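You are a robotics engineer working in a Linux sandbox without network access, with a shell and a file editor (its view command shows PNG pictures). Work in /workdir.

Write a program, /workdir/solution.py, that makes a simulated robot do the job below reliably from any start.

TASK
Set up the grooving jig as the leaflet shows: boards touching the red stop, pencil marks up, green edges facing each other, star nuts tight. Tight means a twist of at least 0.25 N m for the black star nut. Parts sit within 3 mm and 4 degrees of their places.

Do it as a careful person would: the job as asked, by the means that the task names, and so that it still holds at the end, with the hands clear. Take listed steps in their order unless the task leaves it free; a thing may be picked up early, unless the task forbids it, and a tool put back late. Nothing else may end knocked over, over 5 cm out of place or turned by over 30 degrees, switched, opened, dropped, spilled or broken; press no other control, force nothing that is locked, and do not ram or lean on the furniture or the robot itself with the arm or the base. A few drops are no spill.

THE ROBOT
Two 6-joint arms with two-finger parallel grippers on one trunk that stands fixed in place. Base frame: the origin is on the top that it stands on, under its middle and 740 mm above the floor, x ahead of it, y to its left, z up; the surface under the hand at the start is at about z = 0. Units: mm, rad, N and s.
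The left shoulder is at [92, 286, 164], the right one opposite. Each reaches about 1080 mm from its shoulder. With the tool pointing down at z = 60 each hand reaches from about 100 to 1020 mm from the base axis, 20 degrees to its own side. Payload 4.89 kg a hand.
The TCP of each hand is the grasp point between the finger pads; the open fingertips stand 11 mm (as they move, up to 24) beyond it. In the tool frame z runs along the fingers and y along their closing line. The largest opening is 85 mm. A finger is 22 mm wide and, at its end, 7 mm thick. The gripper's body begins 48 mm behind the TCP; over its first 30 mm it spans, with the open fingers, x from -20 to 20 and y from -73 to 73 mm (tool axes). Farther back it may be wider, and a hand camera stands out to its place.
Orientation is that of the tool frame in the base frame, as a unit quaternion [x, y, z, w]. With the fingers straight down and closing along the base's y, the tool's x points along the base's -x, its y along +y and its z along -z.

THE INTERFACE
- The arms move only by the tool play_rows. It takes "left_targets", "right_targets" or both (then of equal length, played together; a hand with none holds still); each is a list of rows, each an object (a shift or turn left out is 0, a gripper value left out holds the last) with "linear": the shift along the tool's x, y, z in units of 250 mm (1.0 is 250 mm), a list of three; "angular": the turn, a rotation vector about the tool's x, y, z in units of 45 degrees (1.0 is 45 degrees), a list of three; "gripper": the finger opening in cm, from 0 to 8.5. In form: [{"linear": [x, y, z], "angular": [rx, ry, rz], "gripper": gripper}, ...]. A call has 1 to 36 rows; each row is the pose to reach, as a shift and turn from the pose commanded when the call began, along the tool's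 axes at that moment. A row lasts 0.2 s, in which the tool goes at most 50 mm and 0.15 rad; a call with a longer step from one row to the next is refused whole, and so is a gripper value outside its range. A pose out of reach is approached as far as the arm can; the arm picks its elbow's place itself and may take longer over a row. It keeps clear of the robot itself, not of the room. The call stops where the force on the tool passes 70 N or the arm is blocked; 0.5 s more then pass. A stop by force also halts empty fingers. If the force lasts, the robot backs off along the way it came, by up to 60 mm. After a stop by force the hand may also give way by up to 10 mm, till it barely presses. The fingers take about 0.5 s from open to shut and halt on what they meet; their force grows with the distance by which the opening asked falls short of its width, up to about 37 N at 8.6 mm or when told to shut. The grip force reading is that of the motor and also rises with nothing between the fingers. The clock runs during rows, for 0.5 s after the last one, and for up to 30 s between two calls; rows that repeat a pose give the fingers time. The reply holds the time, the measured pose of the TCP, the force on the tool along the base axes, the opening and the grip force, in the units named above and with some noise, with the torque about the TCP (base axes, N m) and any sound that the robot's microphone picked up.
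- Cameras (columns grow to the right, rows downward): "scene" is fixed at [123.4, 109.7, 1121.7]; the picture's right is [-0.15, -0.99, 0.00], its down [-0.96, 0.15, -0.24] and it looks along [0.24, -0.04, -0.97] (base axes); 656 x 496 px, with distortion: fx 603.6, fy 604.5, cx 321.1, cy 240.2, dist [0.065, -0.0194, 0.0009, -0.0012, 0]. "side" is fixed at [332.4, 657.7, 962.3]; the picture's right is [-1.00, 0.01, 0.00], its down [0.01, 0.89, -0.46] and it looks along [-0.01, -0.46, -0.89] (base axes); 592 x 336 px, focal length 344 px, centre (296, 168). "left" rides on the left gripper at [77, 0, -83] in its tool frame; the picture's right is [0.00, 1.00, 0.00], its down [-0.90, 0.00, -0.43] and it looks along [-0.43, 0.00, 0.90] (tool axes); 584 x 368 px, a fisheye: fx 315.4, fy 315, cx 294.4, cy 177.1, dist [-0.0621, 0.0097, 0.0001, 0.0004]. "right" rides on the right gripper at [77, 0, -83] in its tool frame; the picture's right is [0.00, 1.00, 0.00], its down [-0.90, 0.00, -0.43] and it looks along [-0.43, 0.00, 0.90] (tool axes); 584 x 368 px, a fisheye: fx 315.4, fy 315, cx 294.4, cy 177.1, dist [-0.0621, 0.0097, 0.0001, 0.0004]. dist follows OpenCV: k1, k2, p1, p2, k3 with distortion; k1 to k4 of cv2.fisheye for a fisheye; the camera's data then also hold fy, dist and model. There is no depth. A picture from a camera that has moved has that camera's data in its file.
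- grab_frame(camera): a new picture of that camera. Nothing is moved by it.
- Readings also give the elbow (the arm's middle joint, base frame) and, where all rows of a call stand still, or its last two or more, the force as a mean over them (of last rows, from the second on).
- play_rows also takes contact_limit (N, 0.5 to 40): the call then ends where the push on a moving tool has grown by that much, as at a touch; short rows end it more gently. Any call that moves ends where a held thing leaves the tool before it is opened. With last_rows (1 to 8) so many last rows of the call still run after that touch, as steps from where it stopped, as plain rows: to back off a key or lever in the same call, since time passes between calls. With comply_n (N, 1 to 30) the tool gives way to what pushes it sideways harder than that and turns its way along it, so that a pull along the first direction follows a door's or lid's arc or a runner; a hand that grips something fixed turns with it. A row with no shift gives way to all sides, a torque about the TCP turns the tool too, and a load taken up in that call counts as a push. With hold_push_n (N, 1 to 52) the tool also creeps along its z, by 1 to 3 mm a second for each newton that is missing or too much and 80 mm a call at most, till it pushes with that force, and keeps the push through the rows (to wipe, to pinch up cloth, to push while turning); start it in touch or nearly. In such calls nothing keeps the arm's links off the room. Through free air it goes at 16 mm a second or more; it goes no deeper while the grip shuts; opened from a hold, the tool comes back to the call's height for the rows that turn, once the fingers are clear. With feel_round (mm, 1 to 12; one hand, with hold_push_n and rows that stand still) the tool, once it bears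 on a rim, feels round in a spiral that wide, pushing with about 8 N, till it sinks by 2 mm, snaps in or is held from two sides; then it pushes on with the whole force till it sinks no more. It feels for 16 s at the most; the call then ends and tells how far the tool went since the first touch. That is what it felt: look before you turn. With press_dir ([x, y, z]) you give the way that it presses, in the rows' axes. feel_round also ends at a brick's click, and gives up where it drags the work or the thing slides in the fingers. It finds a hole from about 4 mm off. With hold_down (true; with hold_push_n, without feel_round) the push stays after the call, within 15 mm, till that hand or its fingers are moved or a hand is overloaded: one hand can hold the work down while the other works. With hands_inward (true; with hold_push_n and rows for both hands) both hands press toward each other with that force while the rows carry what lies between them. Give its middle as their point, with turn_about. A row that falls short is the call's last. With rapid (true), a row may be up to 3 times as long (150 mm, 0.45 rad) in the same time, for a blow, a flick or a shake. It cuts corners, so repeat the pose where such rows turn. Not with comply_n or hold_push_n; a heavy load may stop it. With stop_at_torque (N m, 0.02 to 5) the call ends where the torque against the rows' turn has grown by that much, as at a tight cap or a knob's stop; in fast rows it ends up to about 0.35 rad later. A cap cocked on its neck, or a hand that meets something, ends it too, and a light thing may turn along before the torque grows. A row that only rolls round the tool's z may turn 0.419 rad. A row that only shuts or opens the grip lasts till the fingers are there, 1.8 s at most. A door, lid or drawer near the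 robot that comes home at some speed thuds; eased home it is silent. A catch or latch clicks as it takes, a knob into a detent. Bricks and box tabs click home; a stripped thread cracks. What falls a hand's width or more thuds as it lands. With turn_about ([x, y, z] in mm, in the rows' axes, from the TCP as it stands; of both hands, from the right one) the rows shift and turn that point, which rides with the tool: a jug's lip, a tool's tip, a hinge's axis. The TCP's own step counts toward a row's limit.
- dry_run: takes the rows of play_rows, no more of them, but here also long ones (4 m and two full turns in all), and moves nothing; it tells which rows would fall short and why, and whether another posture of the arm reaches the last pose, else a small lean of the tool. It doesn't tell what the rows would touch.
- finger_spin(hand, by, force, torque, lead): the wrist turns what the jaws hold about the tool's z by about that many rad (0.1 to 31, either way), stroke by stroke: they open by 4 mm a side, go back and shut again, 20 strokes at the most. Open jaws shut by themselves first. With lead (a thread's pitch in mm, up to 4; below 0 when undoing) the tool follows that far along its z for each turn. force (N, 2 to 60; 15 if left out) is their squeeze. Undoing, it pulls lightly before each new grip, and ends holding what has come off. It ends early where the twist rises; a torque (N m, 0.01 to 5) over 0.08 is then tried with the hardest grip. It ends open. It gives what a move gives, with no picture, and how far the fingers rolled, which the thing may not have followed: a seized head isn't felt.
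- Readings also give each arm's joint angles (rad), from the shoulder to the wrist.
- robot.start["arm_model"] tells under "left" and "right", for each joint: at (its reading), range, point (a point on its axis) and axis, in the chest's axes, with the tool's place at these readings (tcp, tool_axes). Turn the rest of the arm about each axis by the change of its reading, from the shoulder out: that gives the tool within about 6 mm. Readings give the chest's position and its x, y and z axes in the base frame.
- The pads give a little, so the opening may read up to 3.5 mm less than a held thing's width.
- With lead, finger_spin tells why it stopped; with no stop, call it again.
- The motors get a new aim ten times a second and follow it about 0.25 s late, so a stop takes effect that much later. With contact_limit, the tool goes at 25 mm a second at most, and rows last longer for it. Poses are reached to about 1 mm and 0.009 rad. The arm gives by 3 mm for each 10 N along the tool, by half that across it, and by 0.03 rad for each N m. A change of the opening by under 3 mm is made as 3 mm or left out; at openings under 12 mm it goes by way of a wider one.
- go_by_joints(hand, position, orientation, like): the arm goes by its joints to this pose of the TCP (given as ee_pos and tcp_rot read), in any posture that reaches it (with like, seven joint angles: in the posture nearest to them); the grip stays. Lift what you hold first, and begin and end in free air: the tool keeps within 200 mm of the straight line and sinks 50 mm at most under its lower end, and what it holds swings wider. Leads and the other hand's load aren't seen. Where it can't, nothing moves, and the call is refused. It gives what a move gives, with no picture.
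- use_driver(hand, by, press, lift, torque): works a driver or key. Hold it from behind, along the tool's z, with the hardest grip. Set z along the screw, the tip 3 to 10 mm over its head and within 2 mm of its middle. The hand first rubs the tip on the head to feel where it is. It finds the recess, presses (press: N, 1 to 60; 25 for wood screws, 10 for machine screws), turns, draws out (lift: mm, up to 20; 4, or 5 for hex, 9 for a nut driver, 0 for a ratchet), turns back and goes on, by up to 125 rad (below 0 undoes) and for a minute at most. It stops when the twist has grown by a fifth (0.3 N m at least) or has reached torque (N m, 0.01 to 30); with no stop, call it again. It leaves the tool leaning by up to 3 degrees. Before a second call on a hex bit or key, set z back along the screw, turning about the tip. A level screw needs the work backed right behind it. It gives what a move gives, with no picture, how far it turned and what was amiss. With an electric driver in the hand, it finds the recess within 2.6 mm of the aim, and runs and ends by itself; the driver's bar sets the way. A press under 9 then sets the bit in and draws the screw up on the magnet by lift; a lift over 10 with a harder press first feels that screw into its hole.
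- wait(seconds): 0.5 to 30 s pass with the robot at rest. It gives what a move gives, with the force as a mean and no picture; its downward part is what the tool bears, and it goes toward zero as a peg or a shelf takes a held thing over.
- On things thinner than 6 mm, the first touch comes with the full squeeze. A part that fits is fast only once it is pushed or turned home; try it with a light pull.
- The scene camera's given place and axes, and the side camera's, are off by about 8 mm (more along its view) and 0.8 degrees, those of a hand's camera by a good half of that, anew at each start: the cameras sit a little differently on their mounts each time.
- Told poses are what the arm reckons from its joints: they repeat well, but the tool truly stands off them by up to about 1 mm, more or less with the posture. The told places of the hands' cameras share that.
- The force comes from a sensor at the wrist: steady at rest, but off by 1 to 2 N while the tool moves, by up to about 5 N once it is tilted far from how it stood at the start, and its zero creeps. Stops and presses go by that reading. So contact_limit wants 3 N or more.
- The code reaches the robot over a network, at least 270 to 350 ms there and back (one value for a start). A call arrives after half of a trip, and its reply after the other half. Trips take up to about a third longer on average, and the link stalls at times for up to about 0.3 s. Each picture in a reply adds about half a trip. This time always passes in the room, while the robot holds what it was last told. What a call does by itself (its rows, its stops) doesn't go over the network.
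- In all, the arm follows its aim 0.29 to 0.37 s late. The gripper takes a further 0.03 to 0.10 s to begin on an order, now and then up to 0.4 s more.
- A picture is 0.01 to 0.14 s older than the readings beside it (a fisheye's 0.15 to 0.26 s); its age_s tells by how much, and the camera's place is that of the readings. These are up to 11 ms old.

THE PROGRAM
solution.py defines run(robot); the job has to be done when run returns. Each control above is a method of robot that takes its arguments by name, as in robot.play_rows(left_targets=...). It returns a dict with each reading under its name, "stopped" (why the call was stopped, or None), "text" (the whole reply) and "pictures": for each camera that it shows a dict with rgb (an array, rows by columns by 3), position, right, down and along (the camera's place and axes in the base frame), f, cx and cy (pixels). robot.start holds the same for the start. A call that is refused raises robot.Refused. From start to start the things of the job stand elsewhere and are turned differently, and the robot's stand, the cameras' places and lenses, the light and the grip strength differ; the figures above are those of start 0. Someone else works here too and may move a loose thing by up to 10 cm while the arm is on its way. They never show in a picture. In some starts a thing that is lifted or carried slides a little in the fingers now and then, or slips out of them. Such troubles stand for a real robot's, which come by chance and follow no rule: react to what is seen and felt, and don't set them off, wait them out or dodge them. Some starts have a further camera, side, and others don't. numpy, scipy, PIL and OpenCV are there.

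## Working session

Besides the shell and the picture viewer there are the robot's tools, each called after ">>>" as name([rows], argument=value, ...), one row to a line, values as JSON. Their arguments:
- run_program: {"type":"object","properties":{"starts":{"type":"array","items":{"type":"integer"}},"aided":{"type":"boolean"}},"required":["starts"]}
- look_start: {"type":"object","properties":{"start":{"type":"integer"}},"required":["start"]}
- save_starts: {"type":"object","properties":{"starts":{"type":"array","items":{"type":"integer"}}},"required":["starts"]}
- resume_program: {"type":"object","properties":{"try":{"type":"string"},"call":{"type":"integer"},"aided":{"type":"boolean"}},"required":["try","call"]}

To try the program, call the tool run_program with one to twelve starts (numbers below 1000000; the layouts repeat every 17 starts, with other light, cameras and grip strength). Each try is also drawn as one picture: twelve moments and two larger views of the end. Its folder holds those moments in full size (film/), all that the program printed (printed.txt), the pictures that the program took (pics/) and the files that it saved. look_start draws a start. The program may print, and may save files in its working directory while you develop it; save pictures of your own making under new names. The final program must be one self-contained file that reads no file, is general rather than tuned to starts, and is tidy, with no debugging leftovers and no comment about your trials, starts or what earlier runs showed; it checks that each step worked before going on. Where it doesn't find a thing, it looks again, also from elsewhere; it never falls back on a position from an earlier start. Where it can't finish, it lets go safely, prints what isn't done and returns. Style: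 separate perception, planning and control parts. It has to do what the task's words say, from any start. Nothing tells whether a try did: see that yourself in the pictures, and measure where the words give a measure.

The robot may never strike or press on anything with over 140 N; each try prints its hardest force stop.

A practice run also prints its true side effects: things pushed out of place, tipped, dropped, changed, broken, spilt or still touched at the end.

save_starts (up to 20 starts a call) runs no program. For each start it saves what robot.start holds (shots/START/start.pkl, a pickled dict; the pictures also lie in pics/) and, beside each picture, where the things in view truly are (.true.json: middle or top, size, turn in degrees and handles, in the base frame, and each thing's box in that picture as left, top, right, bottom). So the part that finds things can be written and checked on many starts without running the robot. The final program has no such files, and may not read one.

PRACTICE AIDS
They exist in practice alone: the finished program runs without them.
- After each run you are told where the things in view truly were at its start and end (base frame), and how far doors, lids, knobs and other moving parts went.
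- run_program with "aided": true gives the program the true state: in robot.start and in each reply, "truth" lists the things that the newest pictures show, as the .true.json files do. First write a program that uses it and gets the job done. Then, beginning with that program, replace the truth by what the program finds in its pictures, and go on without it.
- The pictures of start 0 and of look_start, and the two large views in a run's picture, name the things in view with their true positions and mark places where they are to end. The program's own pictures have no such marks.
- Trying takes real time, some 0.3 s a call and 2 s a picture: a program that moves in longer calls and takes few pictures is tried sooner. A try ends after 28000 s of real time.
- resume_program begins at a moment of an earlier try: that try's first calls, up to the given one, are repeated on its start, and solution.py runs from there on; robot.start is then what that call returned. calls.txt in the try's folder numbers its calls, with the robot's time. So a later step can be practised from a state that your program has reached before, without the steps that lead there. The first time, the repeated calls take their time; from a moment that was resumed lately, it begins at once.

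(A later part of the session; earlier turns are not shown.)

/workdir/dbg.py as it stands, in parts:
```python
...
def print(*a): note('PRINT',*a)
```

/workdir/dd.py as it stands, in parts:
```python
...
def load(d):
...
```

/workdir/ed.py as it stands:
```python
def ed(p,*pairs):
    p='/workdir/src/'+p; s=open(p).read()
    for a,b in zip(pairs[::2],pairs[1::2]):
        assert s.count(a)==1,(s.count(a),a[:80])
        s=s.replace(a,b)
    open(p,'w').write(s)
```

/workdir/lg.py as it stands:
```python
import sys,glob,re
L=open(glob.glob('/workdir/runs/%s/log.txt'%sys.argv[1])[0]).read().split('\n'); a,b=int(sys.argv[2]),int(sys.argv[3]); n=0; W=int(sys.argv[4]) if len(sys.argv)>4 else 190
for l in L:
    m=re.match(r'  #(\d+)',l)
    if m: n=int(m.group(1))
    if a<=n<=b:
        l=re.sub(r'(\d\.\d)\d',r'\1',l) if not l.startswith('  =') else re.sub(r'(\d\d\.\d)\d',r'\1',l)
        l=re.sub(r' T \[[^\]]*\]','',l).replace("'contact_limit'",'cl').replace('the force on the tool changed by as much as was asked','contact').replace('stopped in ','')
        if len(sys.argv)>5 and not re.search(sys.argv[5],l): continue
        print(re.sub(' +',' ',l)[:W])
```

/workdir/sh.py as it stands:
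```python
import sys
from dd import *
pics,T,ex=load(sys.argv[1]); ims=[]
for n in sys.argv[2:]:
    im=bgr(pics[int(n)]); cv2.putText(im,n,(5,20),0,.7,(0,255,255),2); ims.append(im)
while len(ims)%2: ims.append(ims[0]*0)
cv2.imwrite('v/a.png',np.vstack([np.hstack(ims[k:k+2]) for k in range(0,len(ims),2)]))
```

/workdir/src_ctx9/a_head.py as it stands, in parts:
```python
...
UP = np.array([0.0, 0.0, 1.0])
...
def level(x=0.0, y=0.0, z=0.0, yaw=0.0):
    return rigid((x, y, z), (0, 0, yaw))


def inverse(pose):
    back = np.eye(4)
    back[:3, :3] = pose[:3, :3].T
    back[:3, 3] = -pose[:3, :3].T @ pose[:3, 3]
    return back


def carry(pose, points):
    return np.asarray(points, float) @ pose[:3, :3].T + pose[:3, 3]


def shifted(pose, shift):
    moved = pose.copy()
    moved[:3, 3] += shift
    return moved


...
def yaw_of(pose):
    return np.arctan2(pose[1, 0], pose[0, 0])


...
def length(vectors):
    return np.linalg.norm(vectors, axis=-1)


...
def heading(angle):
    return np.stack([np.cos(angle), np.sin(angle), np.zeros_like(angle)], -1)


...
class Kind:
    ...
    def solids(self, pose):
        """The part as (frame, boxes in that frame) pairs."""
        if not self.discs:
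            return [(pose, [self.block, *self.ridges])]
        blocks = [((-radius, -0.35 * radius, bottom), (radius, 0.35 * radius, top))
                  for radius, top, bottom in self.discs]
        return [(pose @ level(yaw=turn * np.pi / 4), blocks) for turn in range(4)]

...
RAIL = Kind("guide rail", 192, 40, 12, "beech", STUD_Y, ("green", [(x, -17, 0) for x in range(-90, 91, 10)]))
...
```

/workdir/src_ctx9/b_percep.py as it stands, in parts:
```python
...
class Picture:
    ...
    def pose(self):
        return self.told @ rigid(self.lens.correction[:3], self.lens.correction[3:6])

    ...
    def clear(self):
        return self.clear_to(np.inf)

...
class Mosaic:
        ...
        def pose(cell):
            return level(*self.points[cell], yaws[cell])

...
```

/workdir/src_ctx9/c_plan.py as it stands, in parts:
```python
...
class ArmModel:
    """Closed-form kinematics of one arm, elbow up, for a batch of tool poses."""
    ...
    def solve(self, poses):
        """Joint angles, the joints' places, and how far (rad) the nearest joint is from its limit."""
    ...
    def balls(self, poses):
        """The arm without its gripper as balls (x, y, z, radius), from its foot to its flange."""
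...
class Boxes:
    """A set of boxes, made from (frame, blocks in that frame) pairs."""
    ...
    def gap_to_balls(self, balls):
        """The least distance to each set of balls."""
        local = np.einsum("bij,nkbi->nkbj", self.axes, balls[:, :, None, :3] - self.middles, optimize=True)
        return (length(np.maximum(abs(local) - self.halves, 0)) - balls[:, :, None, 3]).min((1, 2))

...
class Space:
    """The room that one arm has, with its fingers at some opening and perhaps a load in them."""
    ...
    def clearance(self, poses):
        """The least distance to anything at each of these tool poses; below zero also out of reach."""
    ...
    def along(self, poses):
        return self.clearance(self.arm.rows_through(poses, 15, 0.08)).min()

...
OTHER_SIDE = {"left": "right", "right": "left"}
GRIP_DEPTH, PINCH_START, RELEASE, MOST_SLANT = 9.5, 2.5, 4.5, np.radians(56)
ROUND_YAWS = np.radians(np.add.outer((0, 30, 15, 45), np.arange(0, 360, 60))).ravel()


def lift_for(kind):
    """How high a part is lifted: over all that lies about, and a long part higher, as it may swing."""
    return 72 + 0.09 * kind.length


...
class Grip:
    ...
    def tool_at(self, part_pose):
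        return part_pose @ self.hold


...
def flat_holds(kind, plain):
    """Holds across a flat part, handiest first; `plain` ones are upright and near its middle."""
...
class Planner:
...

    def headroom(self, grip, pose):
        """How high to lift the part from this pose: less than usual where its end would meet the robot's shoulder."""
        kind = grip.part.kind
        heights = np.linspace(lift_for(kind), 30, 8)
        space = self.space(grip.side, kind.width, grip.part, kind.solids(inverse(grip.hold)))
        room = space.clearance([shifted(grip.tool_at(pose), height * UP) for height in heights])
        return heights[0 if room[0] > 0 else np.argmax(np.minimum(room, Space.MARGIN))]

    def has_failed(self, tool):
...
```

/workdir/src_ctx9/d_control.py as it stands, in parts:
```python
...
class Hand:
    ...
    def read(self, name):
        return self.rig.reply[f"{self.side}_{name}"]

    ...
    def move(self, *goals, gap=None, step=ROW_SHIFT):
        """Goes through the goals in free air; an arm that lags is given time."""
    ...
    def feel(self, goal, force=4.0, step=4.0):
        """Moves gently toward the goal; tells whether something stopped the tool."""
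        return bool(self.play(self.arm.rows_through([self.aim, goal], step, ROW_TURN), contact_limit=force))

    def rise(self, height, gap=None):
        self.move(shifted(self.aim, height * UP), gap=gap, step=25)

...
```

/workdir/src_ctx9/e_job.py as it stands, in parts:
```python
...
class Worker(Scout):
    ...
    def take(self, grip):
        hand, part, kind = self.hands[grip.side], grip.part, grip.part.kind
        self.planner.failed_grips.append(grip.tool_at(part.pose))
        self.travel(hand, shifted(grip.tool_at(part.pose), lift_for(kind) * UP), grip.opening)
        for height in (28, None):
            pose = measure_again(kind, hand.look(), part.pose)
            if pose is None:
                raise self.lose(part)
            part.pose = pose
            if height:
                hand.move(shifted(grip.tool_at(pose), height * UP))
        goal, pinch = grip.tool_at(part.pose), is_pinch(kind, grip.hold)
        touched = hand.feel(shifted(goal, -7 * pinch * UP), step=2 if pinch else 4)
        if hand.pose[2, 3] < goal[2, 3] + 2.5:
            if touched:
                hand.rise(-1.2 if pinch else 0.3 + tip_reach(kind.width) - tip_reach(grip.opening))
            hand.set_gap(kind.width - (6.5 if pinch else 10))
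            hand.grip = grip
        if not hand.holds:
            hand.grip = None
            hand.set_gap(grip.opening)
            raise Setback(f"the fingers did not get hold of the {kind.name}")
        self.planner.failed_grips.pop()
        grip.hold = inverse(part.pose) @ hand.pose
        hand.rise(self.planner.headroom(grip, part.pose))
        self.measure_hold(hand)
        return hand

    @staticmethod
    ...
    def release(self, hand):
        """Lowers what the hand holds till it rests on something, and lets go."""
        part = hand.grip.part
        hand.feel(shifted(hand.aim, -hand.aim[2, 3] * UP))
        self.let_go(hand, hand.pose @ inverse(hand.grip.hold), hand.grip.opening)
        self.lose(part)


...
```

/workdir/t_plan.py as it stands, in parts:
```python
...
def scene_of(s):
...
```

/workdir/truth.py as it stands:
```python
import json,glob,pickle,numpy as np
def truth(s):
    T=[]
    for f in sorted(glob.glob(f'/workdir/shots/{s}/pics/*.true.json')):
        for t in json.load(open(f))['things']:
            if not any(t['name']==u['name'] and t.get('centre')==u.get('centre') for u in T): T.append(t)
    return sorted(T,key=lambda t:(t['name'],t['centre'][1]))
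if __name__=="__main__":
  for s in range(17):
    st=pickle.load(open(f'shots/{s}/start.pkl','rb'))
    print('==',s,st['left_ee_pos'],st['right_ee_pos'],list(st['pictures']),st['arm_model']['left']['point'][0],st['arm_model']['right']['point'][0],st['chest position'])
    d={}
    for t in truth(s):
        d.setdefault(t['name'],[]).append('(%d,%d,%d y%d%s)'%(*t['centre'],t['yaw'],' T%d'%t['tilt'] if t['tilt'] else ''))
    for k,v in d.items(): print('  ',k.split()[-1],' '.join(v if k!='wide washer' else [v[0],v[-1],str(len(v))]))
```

```bash
cd /workdir && sed -n 272,300p src/c_plan.py && cat t_plan2.py && cat dbg.py exp_stop.py && python3 lg.py 025_start133 0 3000 170 "rail" | head -40
```

```text
        local = carry(inverse(self.leaflet), point)
        return local[0] > 5 and abs(local[1]) < LEAFLET_WIDTH / 2 + 20

    def within_jig(self, point):
        """What seems to lie there is the jig's own plate."""
        local = carry(inverse(self.jig), point)
        return local[2] < -3 and (abs(local[:2]) < np.subtract(JIG_HALF, 10)).all()

    def on_ridge(self, part):
        ball = np.r_[part.middle, 4][None, None]
        return any(Boxes([(tray.pose, tray.kind.ridges)]).gap_to_balls(ball)[0] < 0
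                   for tray in self.loose(HARDWARE_BOARD))

    def on_bench(self, points, margin):
        local = carry(inverse(self.jig), points)
        return (abs(local[..., 0]) < BENCH_HALF - margin) & (local[..., 1] > margin - BENCH_BACK)

    def obstacles(self, side, without=None):
        return Boxes([(np.eye(4), [self.TABLE, self.OFF_LIMITS[side]])] + self.things(without))


class Space:
    """The room that one arm has, with its fingers at some opening and perhaps a load in them."""

    MARGIN = 12.0
    SHYNESS = np.r_[8, 8, 12, 16, 29, 29, np.full(16, 16)]    # how far the robot keeps its hand off its arms' balls

    def __init__(self, arm, obstacles, other_arm, gap, load=()):
        self.arm, self.obstacles, self.other_arm = arm, obstacles, other_arm
import sys
from t_plan import *
st=pickle.load(open('shots/0/start.pkl','rb'))
NF=pickle.load(open('nutfits.pkl','rb'))
def f(p): return '(%d,%d y%d t%d)'%(*p[:2,3],np.degrees(yaw_of(p)),np.degrees(tilt_of(p)))
for s in eval(sys.argv[1]):
    sc=scene_of(s); T=[t for t in truth(s) if t['centre'][1]<680]
    for p in sc.parts:
        t=min(T,key=lambda t:length(np.array(t['centre'][:2])-p.pose[:2,3])+50*(p.kind is HARDWARE_BOARD))
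        if p.kind is NUT and t['tilt']:
            R=level(yaw=np.radians(t['yaw']))@rigid(turn=(0,np.radians(t['tilt']),0)); p.pose=shifted(R,t['centre']-carry(R,(0,0,-12.5)))
            p.pose=shifted(p.pose,max(0,-NUT.underside(p.pose))*UP)
    for p in sc.parts:
        if p.kind is HARDWARE_BOARD: p.pose[2,3]=9
        if p.kind is WASHER: p.pose[2,3]=19
        if p.kind is NUT:
            for s_,t,pose,_ in NF:
                if s_%17==s and length(carry(pose,(0,0,-12.5))-carry(p.pose,(0,0,-12.5)))<8 and t['tilt']: p.pose=pose
    pl=Planner(sc,{k:ArmModel(st['arm_model'][k],st['chest position']) for k in('left','right')}); out=[]; t0=time.time()
    for slot in sc.slots:
        k=slot.kind
        rel=shifted(slot.pose,{BOARD:(-8.5,9.5*np.sign(slot.pose[1,3]),0),STRIP:(0,0,11.5),WASHER:(0,0,5)}.get(k,(0,0,0)))
        places=[sc.jig@rel@level(yaw=t) for t in slot.turns]; o=''
        if not sc.loose(k): out.append('none'); continue
        for n in range(5):
            p=pl.handiest(sc.loose(k),places); plan=pl.transfer(p,places)
            if plan:
                sl=np.degrees(slant_of(plan[0].tool_at(p.pose)))
                o+=plan[0].side[0]+('/%d'%sl if sl>1 else '')+('' if plan[0].opening-k.width>15 else '.%d'%(plan[0].opening-k.width)); pl.working=plan[0].side
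                g=plan[0]; hr=pl.headroom(g,p.pose)
                sp=pl.space(g.side,k.width,p,k.solids(inverse(g.hold))); a=shifted(g.tool_at(p.pose),hr*UP); b=shifted(g.tool_at(plan[1]),max(58,lift_for(k)-k.underside(rel))*UP); t1=time.time(); w=sp.route(a,b)
                if hr<lift_for(k)-1 or not w or len(w)>1: o+='{h%d c%d %s %.0fs}'%(hr,sp.clearance([a])[0],w and len(w),time.time()-t1)
                break
            plan=pl.regrip(p,places)
            if not plan:
                for q in pl.neighbours(p):
                    plan=pl.regrip(q)
                    if plan: o+='[N %s s%d>%s]'%(f(q.pose),np.degrees(slant_of(plan[0].tool_at(q.pose))),f(plan[1])); q.pose=plan[1]; break
                if plan: continue
            if not plan: o+='FAIL'+f(p.pose)+str(p.pose[:3,2]); pickle.dump((sc,p),open('/tmp/fail_%d_%d.pkl'%(s,p.pose[1,3]),'wb')); break
            g=plan[0]; o+='[%s%s s%d>%s s%d]'%(g.side[0],f(p.pose),np.degrees(slant_of(g.tool_at(p.pose))),f(plan[1]),np.degrees(slant_of(g.tool_at(plan[1])))); p.pose=plan[1]
        sc.occupy(slot,p); p.pose=sc.jig@(level(*rel[:2,3],16) if k is BOARD else slot.pose)
        if slot is sc.slots[1]:
            for _ in range(1):
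              for sl_,start,travel,gap in pl.squaring_pushes(.8):
                ok=pl.fingertips_at(sc.jig@start,gap,True)
                if ok and slant_of(ok[1])>.01: o+='push%d'%np.degrees(slant_of(ok[1]))
                if not ok: o+='NOPUSH'
                sc.note_push(sl_,start)
        out.append(o)
    print(s,'%.0fs'%(time.time()-t0),' '.join(out),flush=True)


# ---- debugging harness (not part of the solution)
import pickle as _pk, time as _tm, traceback as _tb
np.set_printoptions(precision=2,suppress=True,linewidth=220)
_LOG=[]; _PICS=[]; _G={}
_LOGF=[]
def note(*a):
    if not _LOGF: _LOGF.append(open('log.txt','w',buffering=1))
    _LOGF[0].write(' '.join(str(x) for x in a)+'\n')
def keep(*a):
    with open('dump.pkl','ab') as f: _pk.dump(a,f)
def _fmt(v):
    if isinstance(v,np.ndarray) and v.shape==(4,4): return '<%s y%.2f t%.2f>'%(' '.join('%.2f'%x for x in v[:3,3]),np.degrees(yaw_of(v)),np.degrees(min(tilt_of(v),np.pi-tilt_of(v)) if _G.get('fold') else tilt_of(v)))
    if isinstance(v,Slot): return 'slot:'+v.kind.name+str(v.pose[:2,3].round())
    if isinstance(v,(tuple,list)): return '('+', '.join(_fmt(x) for x in v[:10])+')'
    if isinstance(v,(float,np.floating)): return '%.2f'%v
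    if isinstance(v,Kind): return v.name
    if isinstance(v,Part): return v.kind.name+_fmt(v.pose)
    if isinstance(v,Grip): return 'Grip(%s %s hold%s o%.0f)'%(v.side,_fmt(v.part),_fmt(v.hold),v.opening)
    if isinstance(v,Hand): return v.side
    if isinstance(v,Picture): return 'pic%s'%getattr(v,'n','')
    if isinstance(v,(str,int,bool,np.bool_,type(None))): return str(v)[:160]
    if isinstance(v,np.ndarray) and v.size<8: return str(v)
    return type(v).__name__
_call=Rig.call
def _c(self,name,**k):
    _G['n']=_G.get('n',0)+1
    try: r=_call(self,name,**k)
    except Exception as e: note('  #%d'%_G['n'],name,'REFUSED',e); raise
    if 'truth' in r and r['truth']:
        keep('truth',_G['n'],[{q:t[q] for q in t if q in('name','centre','yaw','tilt')} for t in r['truth']])
    if name!='grab_frame':
        side=k.get('hand') or ('left' if 'left_targets' in k else 'right'); h=self.hands[side]; rows=k.get(side+'_targets',[])
        o={a:b for a,b in k.items() if not a.endswith('targets') and a!='hand'}
        note('  #%d t%.1f'%(_G['n'],self.reply['time_s']),name if name!='play_rows' else '',side[0],'%dr'%len(rows),o or '',_fmt(h.pose),'F',np.array(h.read('force')),'T',np.array(h.read('ft_torque')),'gap',h.gap,h.read('grip_force'),('STOP '+r['stopped'][:150]) if r.get('stopped') else '')
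        extra=[l for l in r.get('text','').split('\n') if l.strip() and not l.startswith(('left_','right_','time_s','chest','stopped'))]
        extra=[l for l in extra if 'joints allow' not in l]
        if extra: note('      TEXT',' | '.join(extra)[:500])
    return r
Rig.call=_c
_look=Hand.look
def _l(self):
    p=_look(self); p.n=len(_PICS); p.side=self.side; _PICS.append(0); keep('pic',dict(raw=cv2.imencode('.png',p.raw.astype(np.uint8))[1],told=p.told,tool=p.tool,gap=p.gap,balls=p.arm_balls,side=p.side),dict(focal=p.lens.focal,centre=p.lens.centre,terms=p.lens.terms,correction=p.lens.correction,tint=p.lens.table_tint)); note('  #%d look %s pic%d'%(_G['n'],self.side,p.n),_fmt(p.tool)); return p
Hand.look=_l
def trace(owner,*names):
    for name in names:
        get=(lambda n:owner.get(n)) if isinstance(owner,dict) else (lambda n:getattr(owner,n,None))
        if get(name) is None: continue
        def mk(f,name):
            def w(*a,**k):
                args=', '.join(_fmt(x) for x in a[(0 if isinstance(owner,dict) else 1):])
                if not isinstance(owner,dict): note('>',name,args)
                t=_tm.process_time()
                try: r=f(*a,**k)
                except Setback as e: note('! Setback in',name,e); raise
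                if isinstance(owner,dict): note('  =',name,args,'->',_fmt(r),'%.1fs'%(_tm.process_time()-t))
                elif r is not None: note('<',name,_fmt(r))
                return r
            return w
        w=mk(get(name),name)
        if isinstance(owner,dict): owner[name]=w
        else: setattr(owner,name,w)
trace(globals(),'find_jig','find_leaflet','calibrate','find_flat','find_round','fit_held_flat','fit_lying','refit_round','measure_lying','measure_again','measure_placed')
_fj=fit_jig
def fit_jig(p,g,parts):
    r=_fj(p,g,parts); note('  = fit_jig',_fmt(inverse(g)@r)); return r
trace(Worker,'take','line_up','set_down','push','press','release','slip_over_studs','lay','drag')
trace(Scout,'search','examine')
trace(Planner,'regrip','drag')
trace(Job,'see_to','see_on_stud','square_boards','unscrew','fingers_round','recover')
_ins=Scout.inspect
def _i(self,*a):
    r=_ins(self,*a); note('INSPECT',' '.join(p.kind.name[-5:]+_fmt(inverse(self.scene.jig)@p.pose) for p in self.scene.placed if not p.kind.discs),'unseen',len(r[1])); return r
Scout.inspect=_i
_ts=Scout.take_stock
def _t(self,p):
    _ts(self,p); keep('extra',dict(jig=self.scene.jig,leaflet=self.scene.leaflet)); note('STOCK',' '.join(p.kind.name[-5:]+'(%.0f %.0f %.0f y%.0f t%.0f)'%(*p.pose[:3,3],np.degrees(yaw_of(p.pose)),np.degrees(tilt_of(p.pose))) for p in self.scene.parts if not p.placed))
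Scout.take_stock=_t
_go=Scout.go
def _g(self,hand,goal,gap=None):
    try: _go(self,hand,goal,gap)
    except Setback as e:
        if 'free way' in str(e): note('NOWAY',hand.side,_fmt(hand.aim),_fmt(goal)); keep('noway',_G['n'],hand.side,hand.aim,goal,hand.gap,gap,hand.grip and (hand.grip.part.kind.name,hand.grip.hold),self.scene.things(hand.grip and hand.grip.part),self.rig.arm_balls([OTHER_SIDE[hand.side]]))
        raise
Scout.go=_g
def print(*a): note('PRINT',*a)

_fw=Job.fit_washer
class _Done(BaseException): pass
def _fw2(self,slot): raise _Done()
Job.fit_washer=_fw2
PATIENCE=2
def run(robot):
    try: Job(robot).do()
    except _Done: pass
 = fit_lying guide rail, (pic0, pic1, pic2, pic3, pic4, pic10, pic14), <102.2 -263.7 12.0 y-66.0 t0.00> -> (<99.6 -266.4 12.0 y-63.6 t0.00>, 0.92) 0.1s
 = fit_lying guide rail, (pic0, pic1, pic2, pic3, pic4, pic10, pic14), <107.7 -261.3 12.0 y114.0 t0.00> -> (<105.2 -263.8 12.0 y116.3 t0.00>, 0.83) 0.1s
 = fit_lying guide rail, (pic0, pic1, pic2, pic3, pic4, pic5, pic10, pic11, pic14), <378.1 -196.5 12.0 y2.00 t0.00> -> (<378.6 -198.8 12.0 y3.42 t0.00>, 0.93) 0.2s
 = fit_lying guide rail, (pic0, pic1, pic2, pic3, pic4, pic5, pic10, pic11, pic14), <377.9 -190.5 12.0 y-178.0 t0.00> -> (<378.8 -192.7 12.0 y-176.6 t0.00>, 0.80) 0.2s
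 = find_flat guide rail, (pic0, pic1, pic2, pic3, pic4, pic5, pic6, pic7, pic8, pic9), 4, 12 -> ((<99.6 -266.4 12.0 y-63.6 t0.00>, 0.92), (<378.6 -198.8 12.0 y3.42 t0.00>
STOCK board(324 469 16 y-180 t0) board(299 386 16 y179 t0) strip(280 -106 16 y3 t0) strip(329 602 16 y-41 t0) rail(379 -199 12 y3 t0) rail(100 -266 12 y-64 t0) board(444 
> examine guide rail<378.6 -198.8 12.0 y3.4 t0.0>
 = fit_lying guide rail, (pic69, pic70), <378.6 -198.8 12.0 y3.42 t0.00> -> (<378.3 -199.3 12.0 y3.57 t0.00>, 1.00) 0.1s
 = measure_lying guide rail, (pic69, pic70), <378.6 -198.8 12.0 y3.42 t0.00> -> <378.3 -199.3 12.0 y3.57 t0.00> 0.1s
> take Grip(right guide rail<378.3 -199.3 12.0 y3.5 t0.0> hold<0.0 0.0 12.8 y180.0 t180.0> o58)
 = measure_again guide rail, pic71, <378.3 -199.3 12.0 y3.57 t0.00> -> <378.2 -199.3 12.0 y3.51 t0.00> 0.0s
 = measure_again guide rail, pic72, <378.2 -199.3 12.0 y3.51 t0.00> -> <378.0 -199.0 12.0 y3.50 t0.00> 0.0s
 = fit_held_flat guide rail, pic73, <377.3 -199.3 101.6 y3.50 t0.11> -> (<377.2 -199.6 101.8 y3.53 t0.16>, 0.97) 0.0s
 = fit_held_flat guide rail, pic74, <279.8 191.8 100.3 y0.09 t0.51> -> (<279.7 191.6 100.2 y0.03 t0.47>, 0.96) 0.0s
 = fit_held_flat guide rail, pic75, <280.4 191.7 69.7 y0.03 t0.46> -> (<280.6 191.6 69.6 y-0.00 t0.50>, 0.98) 0.0s
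 = fit_held_flat guide rail, pic76, <279.8 191.7 70.4 y-0.00 t0.50> -> (<279.8 192.0 70.0 y0.01 t0.49>, 0.97) 0.0s
> see_to (slot:guide rail[63. 0.])
 = measure_placed guide rail, pic77, <279.6 191.5 46.1 y-0.02 t0.02>, () -> <280.1 191.5 46.1 y0.07 t0.03> 0.0s
INSPECT board<0.5 25.8 15.8 y0.1 t0.0> board<0.1 -26.4 16.1 y0.1 t0.2> strip<0.0 71.3 16.0 y0.0 t0.0> strip<0.0 -71.3 16.0 y0.0 t0.0> rail<62.5 -0.5 27.9 y-89.9 t0.0> uns
> regrip guide rail<99.6 -266.4 12.0 y-63.6 t0.0>, (<279.9 66.9 46.2 y-179.8 t0.0>)
< regrip (Grip(right guide rail<99.6 -266.4 12.0 y-63.6 t0.0> hold<-11.1 0.0 13.8 y180.0 t150.0> o58), <220.0 -160.0 12.0 y180.0 t0.0>)
> examine guide rail<99.6 -266.4 12.0 y-63.6 t0.0>
 = fit_lying guide rail, (pic78, pic79), <99.6 -266.4 12.0 y-63.6 t0.00> -> (<99.0 -266.4 12.0 y-62.9 t0.00>, 1.00) 0.1s
 = measure_lying guide rail, (pic78, pic79), <99.6 -266.4 12.0 y-63.6 t0.00> -> <99.0 -266.4 12.0 y-62.9 t0.00> 0.1s
> regrip guide rail<99.0 -266.4 12.0 y-62.9 t0.0>, (<279.9 66.9 46.2 y-179.8 t0.0>)
< regrip (Grip(right guide rail<99.0 -266.4 12.0 y-62.9 t0.0> hold<-11.1 0.0 13.8 y180.0 t150.0> o58), <220.0 -160.0 12.0 y180.0 t0.0>)
> take Grip(right guide rail<99.0 -266.4 12.0 y-62.9 t0.0> hold<-11.1 0.0 13.8 y180.0 t150.0> o58)
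 = measure_again guide rail, pic80, <99.0 -266.4 12.0 y-62.9 t0.00> -> <98.9 -266.5 12.0 y-62.9 t0.00> 0.0s
 = measure_again guide rail, pic81, <98.9 -266.5 12.0 y-62.9 t0.00> -> <98.6 -266.5 12.0 y-62.9 t0.00> 0.0s
 = fit_held_flat guide rail, pic82, <100.8 -264.9 101.0 y-61.8 t0.88> -> (<114.4 -289.4 88.5 y-61.4 t21.8>, 0.54) 1.2s
 = fit_held_flat guide rail, pic83, <220.0 -163.4 98.2 y178.8 t1.07> -> (<220.9 -163.7 101.3 y178.7 t2.94>, 0.31) 1.3s
! Setback in set_down the guide rail has slipped
PRINT guide rail 2: the guide rail has slipped
 = fit_lying guide rail, (pic84, pic85, pic86, pic87, pic88, pic89, pic90, pic91, pic92), <248.9 -169.5 12.0 y-2.00 t0.00> -> (<248.2 -169.6 12.0 y-0.40 t0.00>, 0.73) 0.2
 = fit_lying guide rail, (pic84, pic85, pic86, pic87, pic88, pic89, pic90, pic91, pic92), <249.1 -163.5 12.0 y178.0 t0.00> -> (<248.3 -163.5 12.0 y179.5 t0.00>, 0.89) 0.2
 = find_flat guide rail, (pic84, pic85, pic86, pic87, pic88, pic89, pic90, pic91, pic92), 4, 12 -> ((<248.3 -163.5 12.0 y179.5 t0.00>, 0.89)) 0.8s
STOCK rail(248 -164 12 y180 t0) board(444 131 9 y-90 t0) r nut(362 -289 24 y-152 t2) r nut(518 -154 24 y153 t3) r nut(444 247 31 y30 t2) r nut(499 176 22 y91 t1) asher(44
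> examine guide rail<248.3 -163.5 12.0 y179.5 t0.0>
 = fit_lying guide rail, (pic93, pic94), <248.3 -163.5 12.0 y179.5 t0.00> -> (<248.1 -162.8 12.0 y179.8 t0.00>, 1.00) 0.1s
 = measure_lying guide rail, (pic93, pic94), <248.3 -163.5 12.0 y179.5 t0.00> -> <248.1 -162.8 12.0 y179.8 t0.00> 0.1s
```

```bash
cd /workdir && cat > /tmp/e1.py <<'EOF'
from ed import ed
ed('c_plan.py',
'''    SHYNESS = np.r_[8, 8, 12, 16, 29, 29, np.full(16, 16)]    # how far the robot keeps its hand off its arms' balls
''','''    SHYNESS = np.r_[8, 20, 12, 16, 29, 29, np.full(16, 16)]    # how far the robot keeps its hand off its arms' balls
''',
'''GRIP_DEPTH, PINCH_START, RELEASE, MOST_SLANT = 9.5, 2.5, 4.5, np.radians(56)
''','''GRIP_DEPTH, PINCH_START, RELEASE, MOST_SLANT = 9.5, 2.5, 4.5, np.radians(56)
CLEAR_OF_FOOT = 112.0    # how far from the axis of an arm's foot a part can be lifted straight up
''',
'''    def headroom(self, grip, pose):
        """How high to lift the part from this pose: less than usual where its end would meet the robot's shoulder."""
        kind = grip.part.kind
        heights = np.linspace(lift_for(kind), 30, 8)
        space = self.space(grip.side, kind.width, grip.part, kind.solids(inverse(grip.hold)))
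        room = space.clearance([shifted(grip.tool_at(pose), height * UP) for height in heights])
        return heights[0 if room[0] > 0 else np.argmax(np.minimum(room, Space.MARGIN))]
''','''    def laden_space(self, grip):
        kind = grip.part.kind
        return self.space(grip.side, kind.width, grip.part, kind.solids(inverse(grip.hold)))

    def headroom(self, grip, pose):
        """How high to lift the part from this pose: less than usual where its end would meet the robot's shoulder."""
        heights = np.linspace(lift_for(grip.part.kind), 30, 8)
        room = self.laden_space(grip).clearance([shifted(grip.tool_at(pose), height * UP) for height in heights])
        return heights[0 if room[0] > 0 else np.argmax(np.minimum(room, Space.MARGIN))]

    def near_foot(self, kind, pose):
        feet = np.array([[(*arm.base[:2], pose[2, 3], CLEAR_OF_FOOT) for arm in self.arms.values()]])
        return Boxes(kind.solids(pose)).gap_to_balls(feet)[0] < 0

    def sidestep(self, grip):
        """Poses of the held part that take it away from an arm's foot before it is lifted; none if it lies clear."""
        kind, start = grip.part.kind, shifted(grip.part.pose, 4 * UP)
        if not self.near_foot(kind, start):
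            return []
        space = self.laden_space(grip)
        least = min(space.clearance([grip.tool_at(start)])[0], 3) - 1
        ends = [shifted(start, far * way) for far in (15, 30, 45, 60) for way in heading(np.arange(12) * np.pi / 6)]
        ends = [end for end in ends
                if not self.near_foot(kind, end) and space.along([grip.tool_at(start), grip.tool_at(end)]) > least]
        return [start, max(ends, key=lambda end: self.headroom(grip, end))] if ends else []
''')
ed('e_job.py',
'''        grip.hold = inverse(part.pose) @ hand.pose
        hand.rise(self.planner.headroom(grip, part.pose))
''','''        grip.hold = inverse(part.pose) @ hand.pose
        for part.pose in self.planner.sidestep(grip):
            hand.move(grip.tool_at(part.pose), step=10)
        hand.rise(self.planner.headroom(grip, part.pose))
''',
'''        hand.feel(shifted(hand.aim, -hand.aim[2, 3] * UP))
''','''        hand.feel(shifted(hand.aim, -hand.aim[2, 3] * UP), 10)
''')
EOF
cat ed.py; python3 - <<'EOF'
import sys; sys.path.insert(0,'/workdir')
exec(open('/tmp/e1.py').read())
EOF
python3 - <<'EOF'
import re
s=open('/workdir/src/e_job.py').read()
s=s.replace('''        for part.pose in self.planner.sidestep(grip):
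            hand.move(grip.tool_at(part.pose), step=10)
''','''        for pose in self.planner.sidestep(grip):
            hand.move(grip.tool_at(pose), step=10)
            part.pose = pose
''')
open('/workdir/src/e_job.py','w').write(s)
EOF
./build.sh && python3 - <<'EOF'
s=open('/workdir/t_plan2.py').read()
s=s.replace("g=plan[0]; hr=pl.headroom(g,p.pose)","g=plan[0]; ss=pl.sidestep(g); o+=('<ss %s>'%(ss[-1]-p.pose)[:2,3].round() if ss else '<NEAR>' if pl.near_foot(k,p.pose) else ''); p.pose=ss[-1] if ss else p.pose; hr=pl.headroom(g,p.pose)")
s=s.replace("g=plan[0]; o+='[%s%s s%d>%s s%d]'","g=plan[0]; ss=pl.sidestep(g); o+=('<ss %s h%d>'%((ss[-1]-p.pose)[:2,3].round(),pl.headroom(g,ss[-1])) if ss else '<NEAR>' if pl.near_foot(k,p.pose) else ''); o+='[%s%s s%d>%s s%d]'")
open('/workdir/t_plan2.py','w').write(s)
EOF
time python3 t_plan2.py "range(17)"
```

```text
def ed(p,*pairs):
    p='/workdir/src/'+p; s=open(p).read()
    for a,b in zip(pairs[::2],pairs[1::2]):
        assert s.count(a)==1,(s.count(a),a[:80])
        s=s.replace(a,b)
    open(p,'w').write(s)
0 9s l l l l l r l l l l l l.6 [r(462,-240 y-34 t179) s55>(476,-256 y179 t86) s38][r(476,-256 y179 t86) s54>(476,-256 y180 t0) s31]l [r(226,-359 y172 t0) s24>(316,-288 y135 t0) s24]r
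1 13s l l r.12 <ss [15.  0.] h93>[l(269,339 y-3 t0) s14>(316,288 y-90 t0) s14]l r [r(186,-538 y-169 t0) s30>(284,-608 y180 t0) s29]r{h89 c73 2 1s} r r r r r [r(462,-102 y-146 t48) s12>(412,160 y0 t0) s36]r [r(239,-408 y90 t0) s24>(348,-416 y-29 t0) s24]r [r(565,43 y-94 t88) s11>(476,160 y168 t49) s27]l/49
2 4s l l r l{h93 c2 2 1s} r r r r r [N (495,94 y-90 t0) s0>(476,288 y0 t0)]r r r/15 l l
3 5s l<ss [30.  0.]>{h100 c9 2 1s} l l l r [r(113,-235 y124 t0) s29>(220,-192 y0 t0) s29]r l l l l l l l l
4 2s r.6 l r l r r r r r r l r r r
5 5s r l r l r r r r r r l r.12 r [r(202,-440 y89 t0) s24>(348,-448 y0 t0) s24]r
6 5s l l r l r [r(243,-557 y-65 t0) s15>(284,-608 y0 t0) s14]r{h89 c89 2 1s} r r r r l l/19 r{h75 c32 2 0s} r
7 6s l l r l r r r r r r l l/24 [r(463,-273 y-64 t49) s34>(444,-416 y-46 t0) s14]r [r(465,66 y173 t46) s35>(476,160 y167 t0) s11]r
8 9s r lpush11 l [r(134,-286 y170 t0) s29>(348,-576 y-180 t0) s29]r [r(266,-370 y178 t0) s15>(316,-576 y180 t0) s14]r [r(281,-439 y175 t0) s15>(348,-480 y180 t0) s14]r r r r r l/3 r/47 r [r(482,-222 y-53 t48) s24>(412,-384 y43 t0) s24]r
9 14s l{h60 c17 2 1s} l<ss [30.  0.]>{h100 c11 2 1s}push11 l{h93 c19 2 2s} [r(158,-237 y-10 t0) s14>(508,-448 y-90 t0) s14]r{h93 c69 2 0s} r <ss [15.  0.] h89>[r(250,-351 y-175 t0) s14>(348,-416 y135 t0) s14]r l l r [N (395,94 y-90 t0) s0>(380,288 y0 t0)]r l l r [r(440,-140 y-79 t48) s12>(380,-320 y14 t0) s36]r
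10 9s l l r l r [r(278,-447 y1 t0) s14>(348,-448 y-90 t0) s14]r r r r [N (504,26 y-86 t0) s0>(508,256 y45 t0)]r r l l [r(191,-370 y-153 t0) s34>(348,-384 y90 t0) s34]r
11 7s l l<ss [30.  0.]>{h100 c15 2 1s} l [l(198,596 y-4 t0) s14>(284,608 y0 t0) s14]l r r l l [N (501,-23 y-92 t0) s0>(380,-192 y0 t0)]l [N (510,204 y-92 t0) s0>(508,384 y0 t0)]l l l r l
12 4s l l l.12 <ss [15.  0.] h93>[l(211,526 y-8 t0) s29>(284,608 y0 t0) s29]l r r l l l l l/4 l r l
13 7s l{h100 c12 2 1s} l l l{h93 c79 2 1s} r <ss [30.  0.] h89>[r(209,-311 y-177 t0) s29>(220,-192 y-180 t0) s29]r r r r [N (509,155 y-89 t0) s0>(540,352 y45 t0)]l l l r r
14 8s l<ss [45.  0.]>{h100 c16 2 1s} l<ss [15.  0.]>{h100 c26 2 1s} l l r <ss [26. 15.] h89>[r(99,-266 y117 t0) s29>(220,-160 y0 t0) s29]r l l l [N (444,247 y-90 t0) s0>(444,448 y0 t0)]l l l r r
15 11s r lpush11 <ss [45.  0.] h39>[r(167,-305 y-6 t0) s14>(476,-480 y45 t0) s14]r [l(259,428 y-69 t0) s29>(348,416 y0 t0) s29]l <ss [30.  0.] h89>[r(243,-396 y170 t0) s14>(412,-512 y90 t0) s14]r <ss [45.  0.] h89>[r(220,-498 y165 t0) s14>(316,-544 y180 t0) s14]r{h89 c59 2 0s} r r r r l/13 l r r
16 8s r.12 l r l r [r(262,-318 y174 t0) s14>(348,-352 y-135 t0) s14]r r r r r l l l [r(178,-352 y32 t0) s35>(348,-352 y-90 t0) s35]r
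real	2m7.162s
user	2m6.429s
sys	0m1.331s
```

```bash
cd /workdir && cat > t_foot.py <<'EOF'
from t_plan import *
st=pickle.load(open('shots/0/start.pkl','rb'))
arms={k:ArmModel(st['arm_model'][k],st['chest position']) for k in('left','right')}
print({k:a.base for k,a in arms.items()})
for s in range(17):
    sc=scene_of(s)
    for p in sc.parts:
        if p.kind.discs: continue
        for k,a in arms.items():
            loc=carry(inverse(p.pose),a.base*(1,1,0)); near=carry(p.pose,(np.clip(loc[0],-p.kind.length/2,p.kind.length/2),np.clip(loc[1],-p.kind.width/2,p.kind.width/2),0))
            d=(near-a.base)[:2]
            if length(d)<118: print(s,p.kind.name,k,'dist %.0f dir %.0f'%(length(d),np.degrees(np.arctan2(d[1],d[0]))))
EOF
python3 t_foot.py; python3 lg.py 025_start133 0 3000 200 "" | grep -n "pic81" -A8 | head -30
```

```text
{'left': array([ 60. , 420. , 164.1]), 'right': array([  60. , -420. ,  164.1])}
1 fence strip left dist 106 dir -32
3 board left dist 96 dir -33
8 guide rail right dist 114 dir 17
9 guide rail right dist 104 dir 23
9 board left dist 95 dir -20
9 fence strip left dist 116 dir 22
11 board left dist 94 dir 6
12 fence strip left dist 109 dir 74
13 guide rail right dist 100 dir 57
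14 guide rail right dist 88 dir 43
14 board left dist 80 dir -4
14 board left dist 107 dir 12
15 guide rail right dist 80 dir -25
15 guide rail right dist 88 dir 14
15 fence strip right dist 108 dir 84
422: #231 look right pic81 <94.1 -256.8 54.2 y116.8 t150.1>
423: = measure_again guide rail, pic81, <98.9 -266.5 12.0 y-62.9 t0.00> -> <98.6 -266.5 12.0 y-62.9 t0.00> 0.0s
424- #232 t476.5 r 9r {cl: 4.0} <93.3 -257.2 26.0 y116.8 t150.1> F [0.3 0.2 0.5] gap 58.0 0.1 
425- #233 t478.0 r 2r <93.3 -257.1 26.2 y116.8 t150.1> F [0.6 0. 1.3] gap 40.0 37.0 
426- #234 t480.1 r 6r <95.1 -255.7 115.3 y117.3 t150.2> F [ 5.6 2.3 -3.1] gap 40.8 39.7 
427- #235 look right pic82 <95.1 -255.7 115.3 y117.3 t150.2>
428- = fit_held_flat guide rail, pic82, <100.8 -264.9 101.0 y-61.8 t0.88> -> (<114.4 -289.4 88.5 y-61.4 t21.8>, 0.54) 1.2s
429-< take right
430-> set_down right, <220.0 -160.0 12.0 y180.0 t0.0>
431- #236 t490.8 r 36r <231.9 -166.8 125.2 y-54.7 t138.9> F [ 0.2 0.1 -2.2] gap 40.8 38.8 
```

```bash
cd /workdir && ls runs | tr '\n' ' ' | fold -w 200; echo; for r in $(ls -d runs/02[1-8]_start*); do s=${r##*start}; l=$((s%17)); if [ $l = 15 ] || [ $l = 14 ]; then echo == $r $l; python3 lg.py ${r#runs/} 0 3000 170 "" | awk '/^> take/{print; n=0; t=1} t&&/#/&&!/look/{a=$0; n++; if(n>=4)print} /^< take|Setback/{t=0}' | grep -A3 -E "take Grip\((left|right) (board|guide|fence)" | grep -E "take|gap (3[4-9]|4[0-2]|5[0-3])" | cut -c1-150 | awk '/take/{print} !/take/&&/ [0-9]+r </&&!/ 2r /{print}' | head -24; fi; done
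```

```text
002_start0 003_start0 004_start0 005_start1 005_start7 005_start8 005_start9 006_start1 006_start14 006_start16 006_start3 006_start32 006_start36 006_start40 006_start51 006_start7 007_start11 007_st
art2 007_start4 007_start5 008_start4 009_start11 009_start5 009_start68 009_start69 009_start75 009_start76 009_start77 009_start83 010_start68 010_start77 011_start0 011_start1 012_start11 012_start
5 012_start69 012_start75 012_start76 012_start78 012_start80 012_start81 012_start83 012_start84 013_start5 013_start81 013_start84 014_start4 014_start7 015_start4 016_start4 016_start7 017_start4 0
17_start7 017_start84 018_start21 018_start38 018_start4 018_start7 019_start100 019_start84 019_start85 019_start86 019_start91 019_start93 019_start94 020_start100 020_start87 020_start88 020_start9
2 020_start95 020_start97 020_start98 021_start102 021_start110 021_start111 021_start89 021_start90 021_start96 021_start99 022_start89 023_start89 024_start102 024_start84 024_start89 024_start96 02
4_start99 025_start120 025_start121 025_start128 025_start129 025_start130 025_start132 025_start133 026_start122 026_start123 026_start124 026_start125 026_start126 026_start127 026_start136 027_star
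t131 027_start134 027_start135 027_start137 027_start138 027_start139 027_start140 028_start141 028_start142 028_start143 028_start144 029_start145 029_start146 029_start147 029_start148 029_start149 
029_start150 029_start151 030_start150 
== runs/021_start99 14
> take Grip(left board<324.1 468.7 16.0 y179.8 t0.0> hold<-15.0 0.0 11.0 y180.0 t180.0> o70)
 #49 t131.5 l 7r <338.6 468.5 128.0 y-0.2 t179.6> F [ 0.1 0.1 -2.5] gap 52.0 25.8 
> take Grip(left board<330.9 491.4 24.2 y179.3 t15.0> hold<-15.0 0.0 11.0 y180.0 t180.0> o70)
 #83 t218.0 l 7r <343.1 488.1 136.1 y-0.6 t165.0> F [-1. -0.4 -2.5] gap 52.9 27.2 
> take Grip(left board<298.5 385.8 16.0 y178.7 t0.0> hold<-5.3 0.0 12.3 y180.0 t165.0> o70)
 #107 t267.5 l 7r <304.5 386.2 130.2 y-1.2 t165.1> F [ 0.1 -0.8 -3.8] gap 52.0 26.1 
> take Grip(left board<346.5 416.2 16.0 y179.9 t0.0> hold<0.0 0.0 11.0 y180.0 t180.0> o70)
 #125 t304.2 l 7r <346.1 416.3 128.1 y-0.2 t179.8> F [ 0.3 0.3 -2.9] gap 52.0 25.6 
> take Grip(left fence strip<279.8 -106.3 16.0 y2.6 t0.0> hold<0.0 0.0 13.4 y180.0 t180.0> o54)
 #193 t433.7 l 6r <280.0 -105.7 123.3 y-177.1 t179.7> F [-0.4 0.5 -1.5] gap 36.1 25.2 
> take Grip(left fence strip<329.5 602.4 16.0 y-40.3 t0.0> hold<0.0 0.0 13.4 y180.0 t180.0> o54)
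> take Grip(left fence strip<328.8 601.5 16.0 y-38.0 t0.0> hold<0.0 0.0 13.4 y180.0 t180.0> o54)
 #252 t565.7 l 6r <328.8 601.1 123.1 y141.8 t179.6> F [-0.3 0.2 -1.6] gap 36.1 26.0 
> take Grip(right guide rail<377.8 -199.4 12.0 y3.5 t0.0> hold<0.0 0.0 12.8 y180.0 t180.0> o58)
 #280 t616.0 r 6r <377.4 -199.0 113.9 y-176.2 t179.8> F [ 0. -0.3 -0.1] gap 40.0 25.0 
> take Grip(left guide rail<330.1 -7.4 46.2 y1.9 t0.6> hold<0.0 0.0 12.8 y180.0 t180.0> o58)
 #310 t690.8 l 6r <330.7 -6.9 148.6 y-177.9 t179.2> F [-0.1 0.1 -2.1] gap 40.0 25.3 
> take Grip(right guide rail<98.5 -266.5 12.0 y-62.9 t0.0> hold<-11.1 0.0 13.8 y180.0 t150.0> o58)
 #339 t753.5 r 6r <94.3 -255.8 115.4 y117.1 t150.4> F [ 2.4 3.1 -1. ] gap 40.7 25.8 
> take Grip(right guide rail<188.1 -162.5 12.0 y178.5 t0.0> hold<0.0 0.0 12.8 y180.0 t180.0> o58)
 #378 t867.9 r 6r <187.6 -162.7 114.5 y-1.2 t179.8> F [ 0.1 -0.2 -0.2] gap 40.0 25.5 
> take Grip(left washer<443.9 198.8 19.4 y-64.5 t0.0> hold<6.8 -0.0 26.7 y-180.0 t140.0> o30)
== runs/024_start99 14
== runs/025_start133 14
> take Grip(left board<324.8 468.5 16.0 y-179.7 t0.0> hold<-15.0 0.0 11.0 y180.0 t180.0> o70)
 #50 t138.5 l 7r <339.7 468.4 127.5 y0.4 t179.8> F [-1.5 -0.7 -1.4] gap 52.0 37.5 
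> take Grip(left board<298.9 385.8 16.0 y179.0 t0.0> hold<-5.3 0.0 12.3 y180.0 t165.0> o70)
 #72 t178.8 l 4r <303.7 385.6 57.1 y-0.8 t165.6> F [-0.5 0.1 -2.8] gap 52.0 37.8 
> take Grip(left board<346.5 416.5 16.0 y-179.9 t0.0> hold<0.0 0.0 11.0 y180.0 t180.0> o70)
 #90 t213.8 l 7r <347.0 415.9 127.6 y0.0 t179.8> F [-0.1 -0.3 -1.7] gap 52.0 37.7 
> take Grip(left fence strip<279.7 -106.2 16.0 y3.0 t0.0> hold<0.0 0.0 13.4 y180.0 t180.0> o54)
 #144 t316.2 l 6r <279.4 -105.1 122.9 y-176.9 t179.6> F [-0.6 -0.2 -0.6] gap 36.0 36.7 
> take Grip(left fence strip<330.2 601.9 16.0 y-40.5 t0.0> hold<0.0 0.0 13.4 y180.0 t180.0> o54)
 #173 t365.0 l 6r <330.2 600.5 122.5 y139.2 t179.6> F [-0.8 0. -0.5] gap 36.0 36.6 
> take Grip(right guide rail<378.3 -199.3 12.0 y3.5 t0.0> hold<0.0 0.0 12.8 y180.0 t180.0> o58)
 #210 t433.9 r 6r <377.9 -199.6 114.3 y-176.3 t179.6> F [ 0.3 -0.1 -1.3] gap 40.0 37.6 
> take Grip(right guide rail<99.0 -266.4 12.0 y-62.9 t0.0> hold<-11.1 0.0 13.8 y180.0 t150.0> o58)
 #234 t480.1 r 6r <95.1 -255.7 115.3 y117.3 t150.2> F [ 5.6 2.3 -3.1] gap 40.8 39.7 
> take Grip(left guide rail<248.1 -162.8 12.0 y179.8 t0.0> hold<0.0 0.0 12.8 y180.0 t180.0> o58)
 #272 t585.1 l 6r <248.7 -162.7 114.6 y-0.4 t179.6> F [-0.9 -0.1 -1.1] gap 40.0 36.1 
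> take Grip(left washer<443.8 154.6 19.6 y-126.7 t0.0> hold<0.0 0.0 19.2 y-60.0 t180.0> o42)
== runs/027_start134 15
> take Grip(right board<315.9 191.6 16.0 y177.4 t0.0> hold<0.0 0.0 11.0 y180.0 t180.0> o70)
 #49 t136.2 r 7r <317.0 191.4 127.7 y-2.7 t179.8> F [-0.6 0.3 -1.9] gap 52.0 27.3 
> take Grip(left board<325.5 268.7 16.0 y179.9 t0.0> hold<0.0 0.0 11.0 y-0.0 t180.0> o70)
 #72 t184.0 l 7r <326.5 268.2 127.8 y-179.8 t179.8> F [ 0.7 0.2 -2.7] gap 52.0 26.2 
> take Grip(right fence strip<166.6 -305.4 16.0 y-5.4 t0.0> hold<95.9 0.0 14.6 y180.0 t165.0> o54)
 #125 t303.6 r 4r <261.7 -314.0 61.2 y174.8 t165.1> F [-0.2 0.3 -1. ] gap 36.0 25.7 
> take Grip(right fence strip<476.1 -479.5 16.0 y44.8 t0.0> hold<0.0 0.0 13.4 y180.0 t180.0> o54)
 #143 t337.0 r 6r <476.1 -479.1 122.8 y-135.3 t179.8> F [-0.4 0.1 -1.3] gap 36.0 25.9 
> take Grip(left fence strip<259.6 427.7 16.0 y-69.3 t0.0> hold<26.4 -0.0 14.3 y-0.0 t150.0> o54)
 #188 t428.1 l 6r <267.6 404.2 123.8 y-69.3 t149.8> F [ 2.1 -0.3 0.4] gap 36.0 25.3 
> take Grip(left fence strip<348.8 415.5 16.0 y0.0 t0.0> hold<0.0 0.0 13.4 y180.0 t180.0> o54)
 #206 t466.5 l 6r <348.6 415.9 123.2 y-179.6 t179.6> F [ 0.9 0.5 -0.9] gap 36.0 25.9 
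> take Grip(right guide rail<243.9 -395.2 12.0 y-10.0 t0.0> hold<20.7 -0.0 14.1 y-0.0 t165.0> o58)
 #244 t544.4 r 4r <263.6 -398.7 64.0 y-10.3 t165.3> F [ 1.6 1. -1.9] gap 40.1 25.3 
> take Grip(right guide rail<412.1 -512.9 12.0 y-89.9 t0.0> hold<0.0 0.0 12.8 y180.0 t180.0> o58)
 #263 t592.5 r 6r <411.3 -512.4 114.2 y89.9 t179.7> F [-0.3 -0.3 -1.2] gap 40.1 25.6 
> take Grip(right guide rail<220.2 -497.6 12.0 y-14.7 t0.0> hold<35.7 -0.0 14.1 y-0.0 t165.0> o58)
 #290 t641.8 r 4r <254.5 -507.8 64.3 y-14.0 t165.6> F [ 0.8 -3.6 -2.7] gap 40.1 26.3 
> take Grip(right guide rail<309.9 -544.5 12.0 y0.2 t0.0> hold<0.0 0.0 12.8 y180.0 t180.0> o58)
 #308 t679.5 r 6r <309.9 -543.8 114.0 y-179.7 t179.5> F [-0.4 -0.4 -1. ] gap 40.1 26.3 
> take Grip(right washer<444.8 -3.9 19.6 y167.7 t0.0> hold<0.0 0.0 19.2 y180.0 t180.0> o42)
```

```bash
cd /workdir && cat > /tmp/t.py <<'EOF'
import sys; sys.path.insert(0,'/workdir')
from t_plan import *
st=pickle.load(open('shots/0/start.pkl','rb'))
arm=ArmModel(st['arm_model']['right'],st['chest position'])
part=level(98.6,-266.5,12,np.radians(-62.9))
hs=[h for h in flat_holds(RAIL,False) if abs(h[0,3]+11.1)<0.3 and abs(h[2,3]-13.8)<.3]
for h in hs:
    t=part@h; print(t[:3,3].round(1),np.degrees(yaw_of(t)).round(), t[:3,2].round(2))
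t=[part@h for h in hs if abs(np.degrees(yaw_of(part@h))-117)<3][0]
for up in (0,45,89):
    j,at,room=arm.solve(shifted(t,up*UP)[None]); print(up,np.degrees(j).round(),{k:v[0].round() for k,v in at.items() if k not in('across','link','along')},at['across'].round(2))
    b=arm.balls(shifted(t,up*UP)[None])[0]
    B=Boxes(RAIL.solids(shifted(part,up*UP)))
    print([ (i,int(B.gap_to_balls(b[i][None,None])[0])) for i in range(len(b)) if B.gap_to_balls(b[i][None,None])[0]<60])
EOF
python3 /tmp/t.py; python3 sh.py 025_start133 81 82
```

```text
[  93.5 -256.6   25.8] 117.0 [ 0.2 -0.5 -0.9]
[  93.5 -256.6   25.8] -63.0 [ 0.2 -0.5 -0.9]
0 [[ 65. -13. 155. 122. 113. 132.]] {'shoulder': array([ -65., -362.,  164.]), 'upper end': array([-107., -452.,  577.]), 'elbow': array([  12., -507.,  577.]), 'fore end': array([ 114., -288.,  269.]), 'wrist': array([  -1., -234.,  269.]), 'centre': array([  38., -149.,  235.]), 'flange': array([  61., -193.,  149.])} [[-0.9  0.4  0. ]]
[(0, 9), (1, 33)]
45 [[ 65. -23. 151. 108. 113. 132.]] {'shoulder': array([ -65., -362.,  164.]), 'upper end': array([-135., -513.,  555.]), 'elbow': array([ -16., -568.,  555.]), 'fore end': array([ 114., -288.,  314.]), 'wrist': array([  -1., -234.,  314.]), 'centre': array([  38., -149.,  280.]), 'flange': array([  61., -193.,  194.])} [[-0.9  0.4  0. ]]
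[(0, 20), (1, 12)]
89 [[ 65. -29. 146.  97. 113. 132.]] {'shoulder': array([ -65., -362.,  164.]), 'upper end': array([-152., -549.,  535.]), 'elbow': array([ -34., -605.,  535.]), 'fore end': array([ 114., -288.,  358.]), 'wrist': array([  -1., -234.,  358.]), 'centre': array([  38., -149.,  324.]), 'flange': array([  61., -193.,  238.])} [[-0.9  0.4  0. ]]
[(0, 46), (1, 9), (2, 51)]
```

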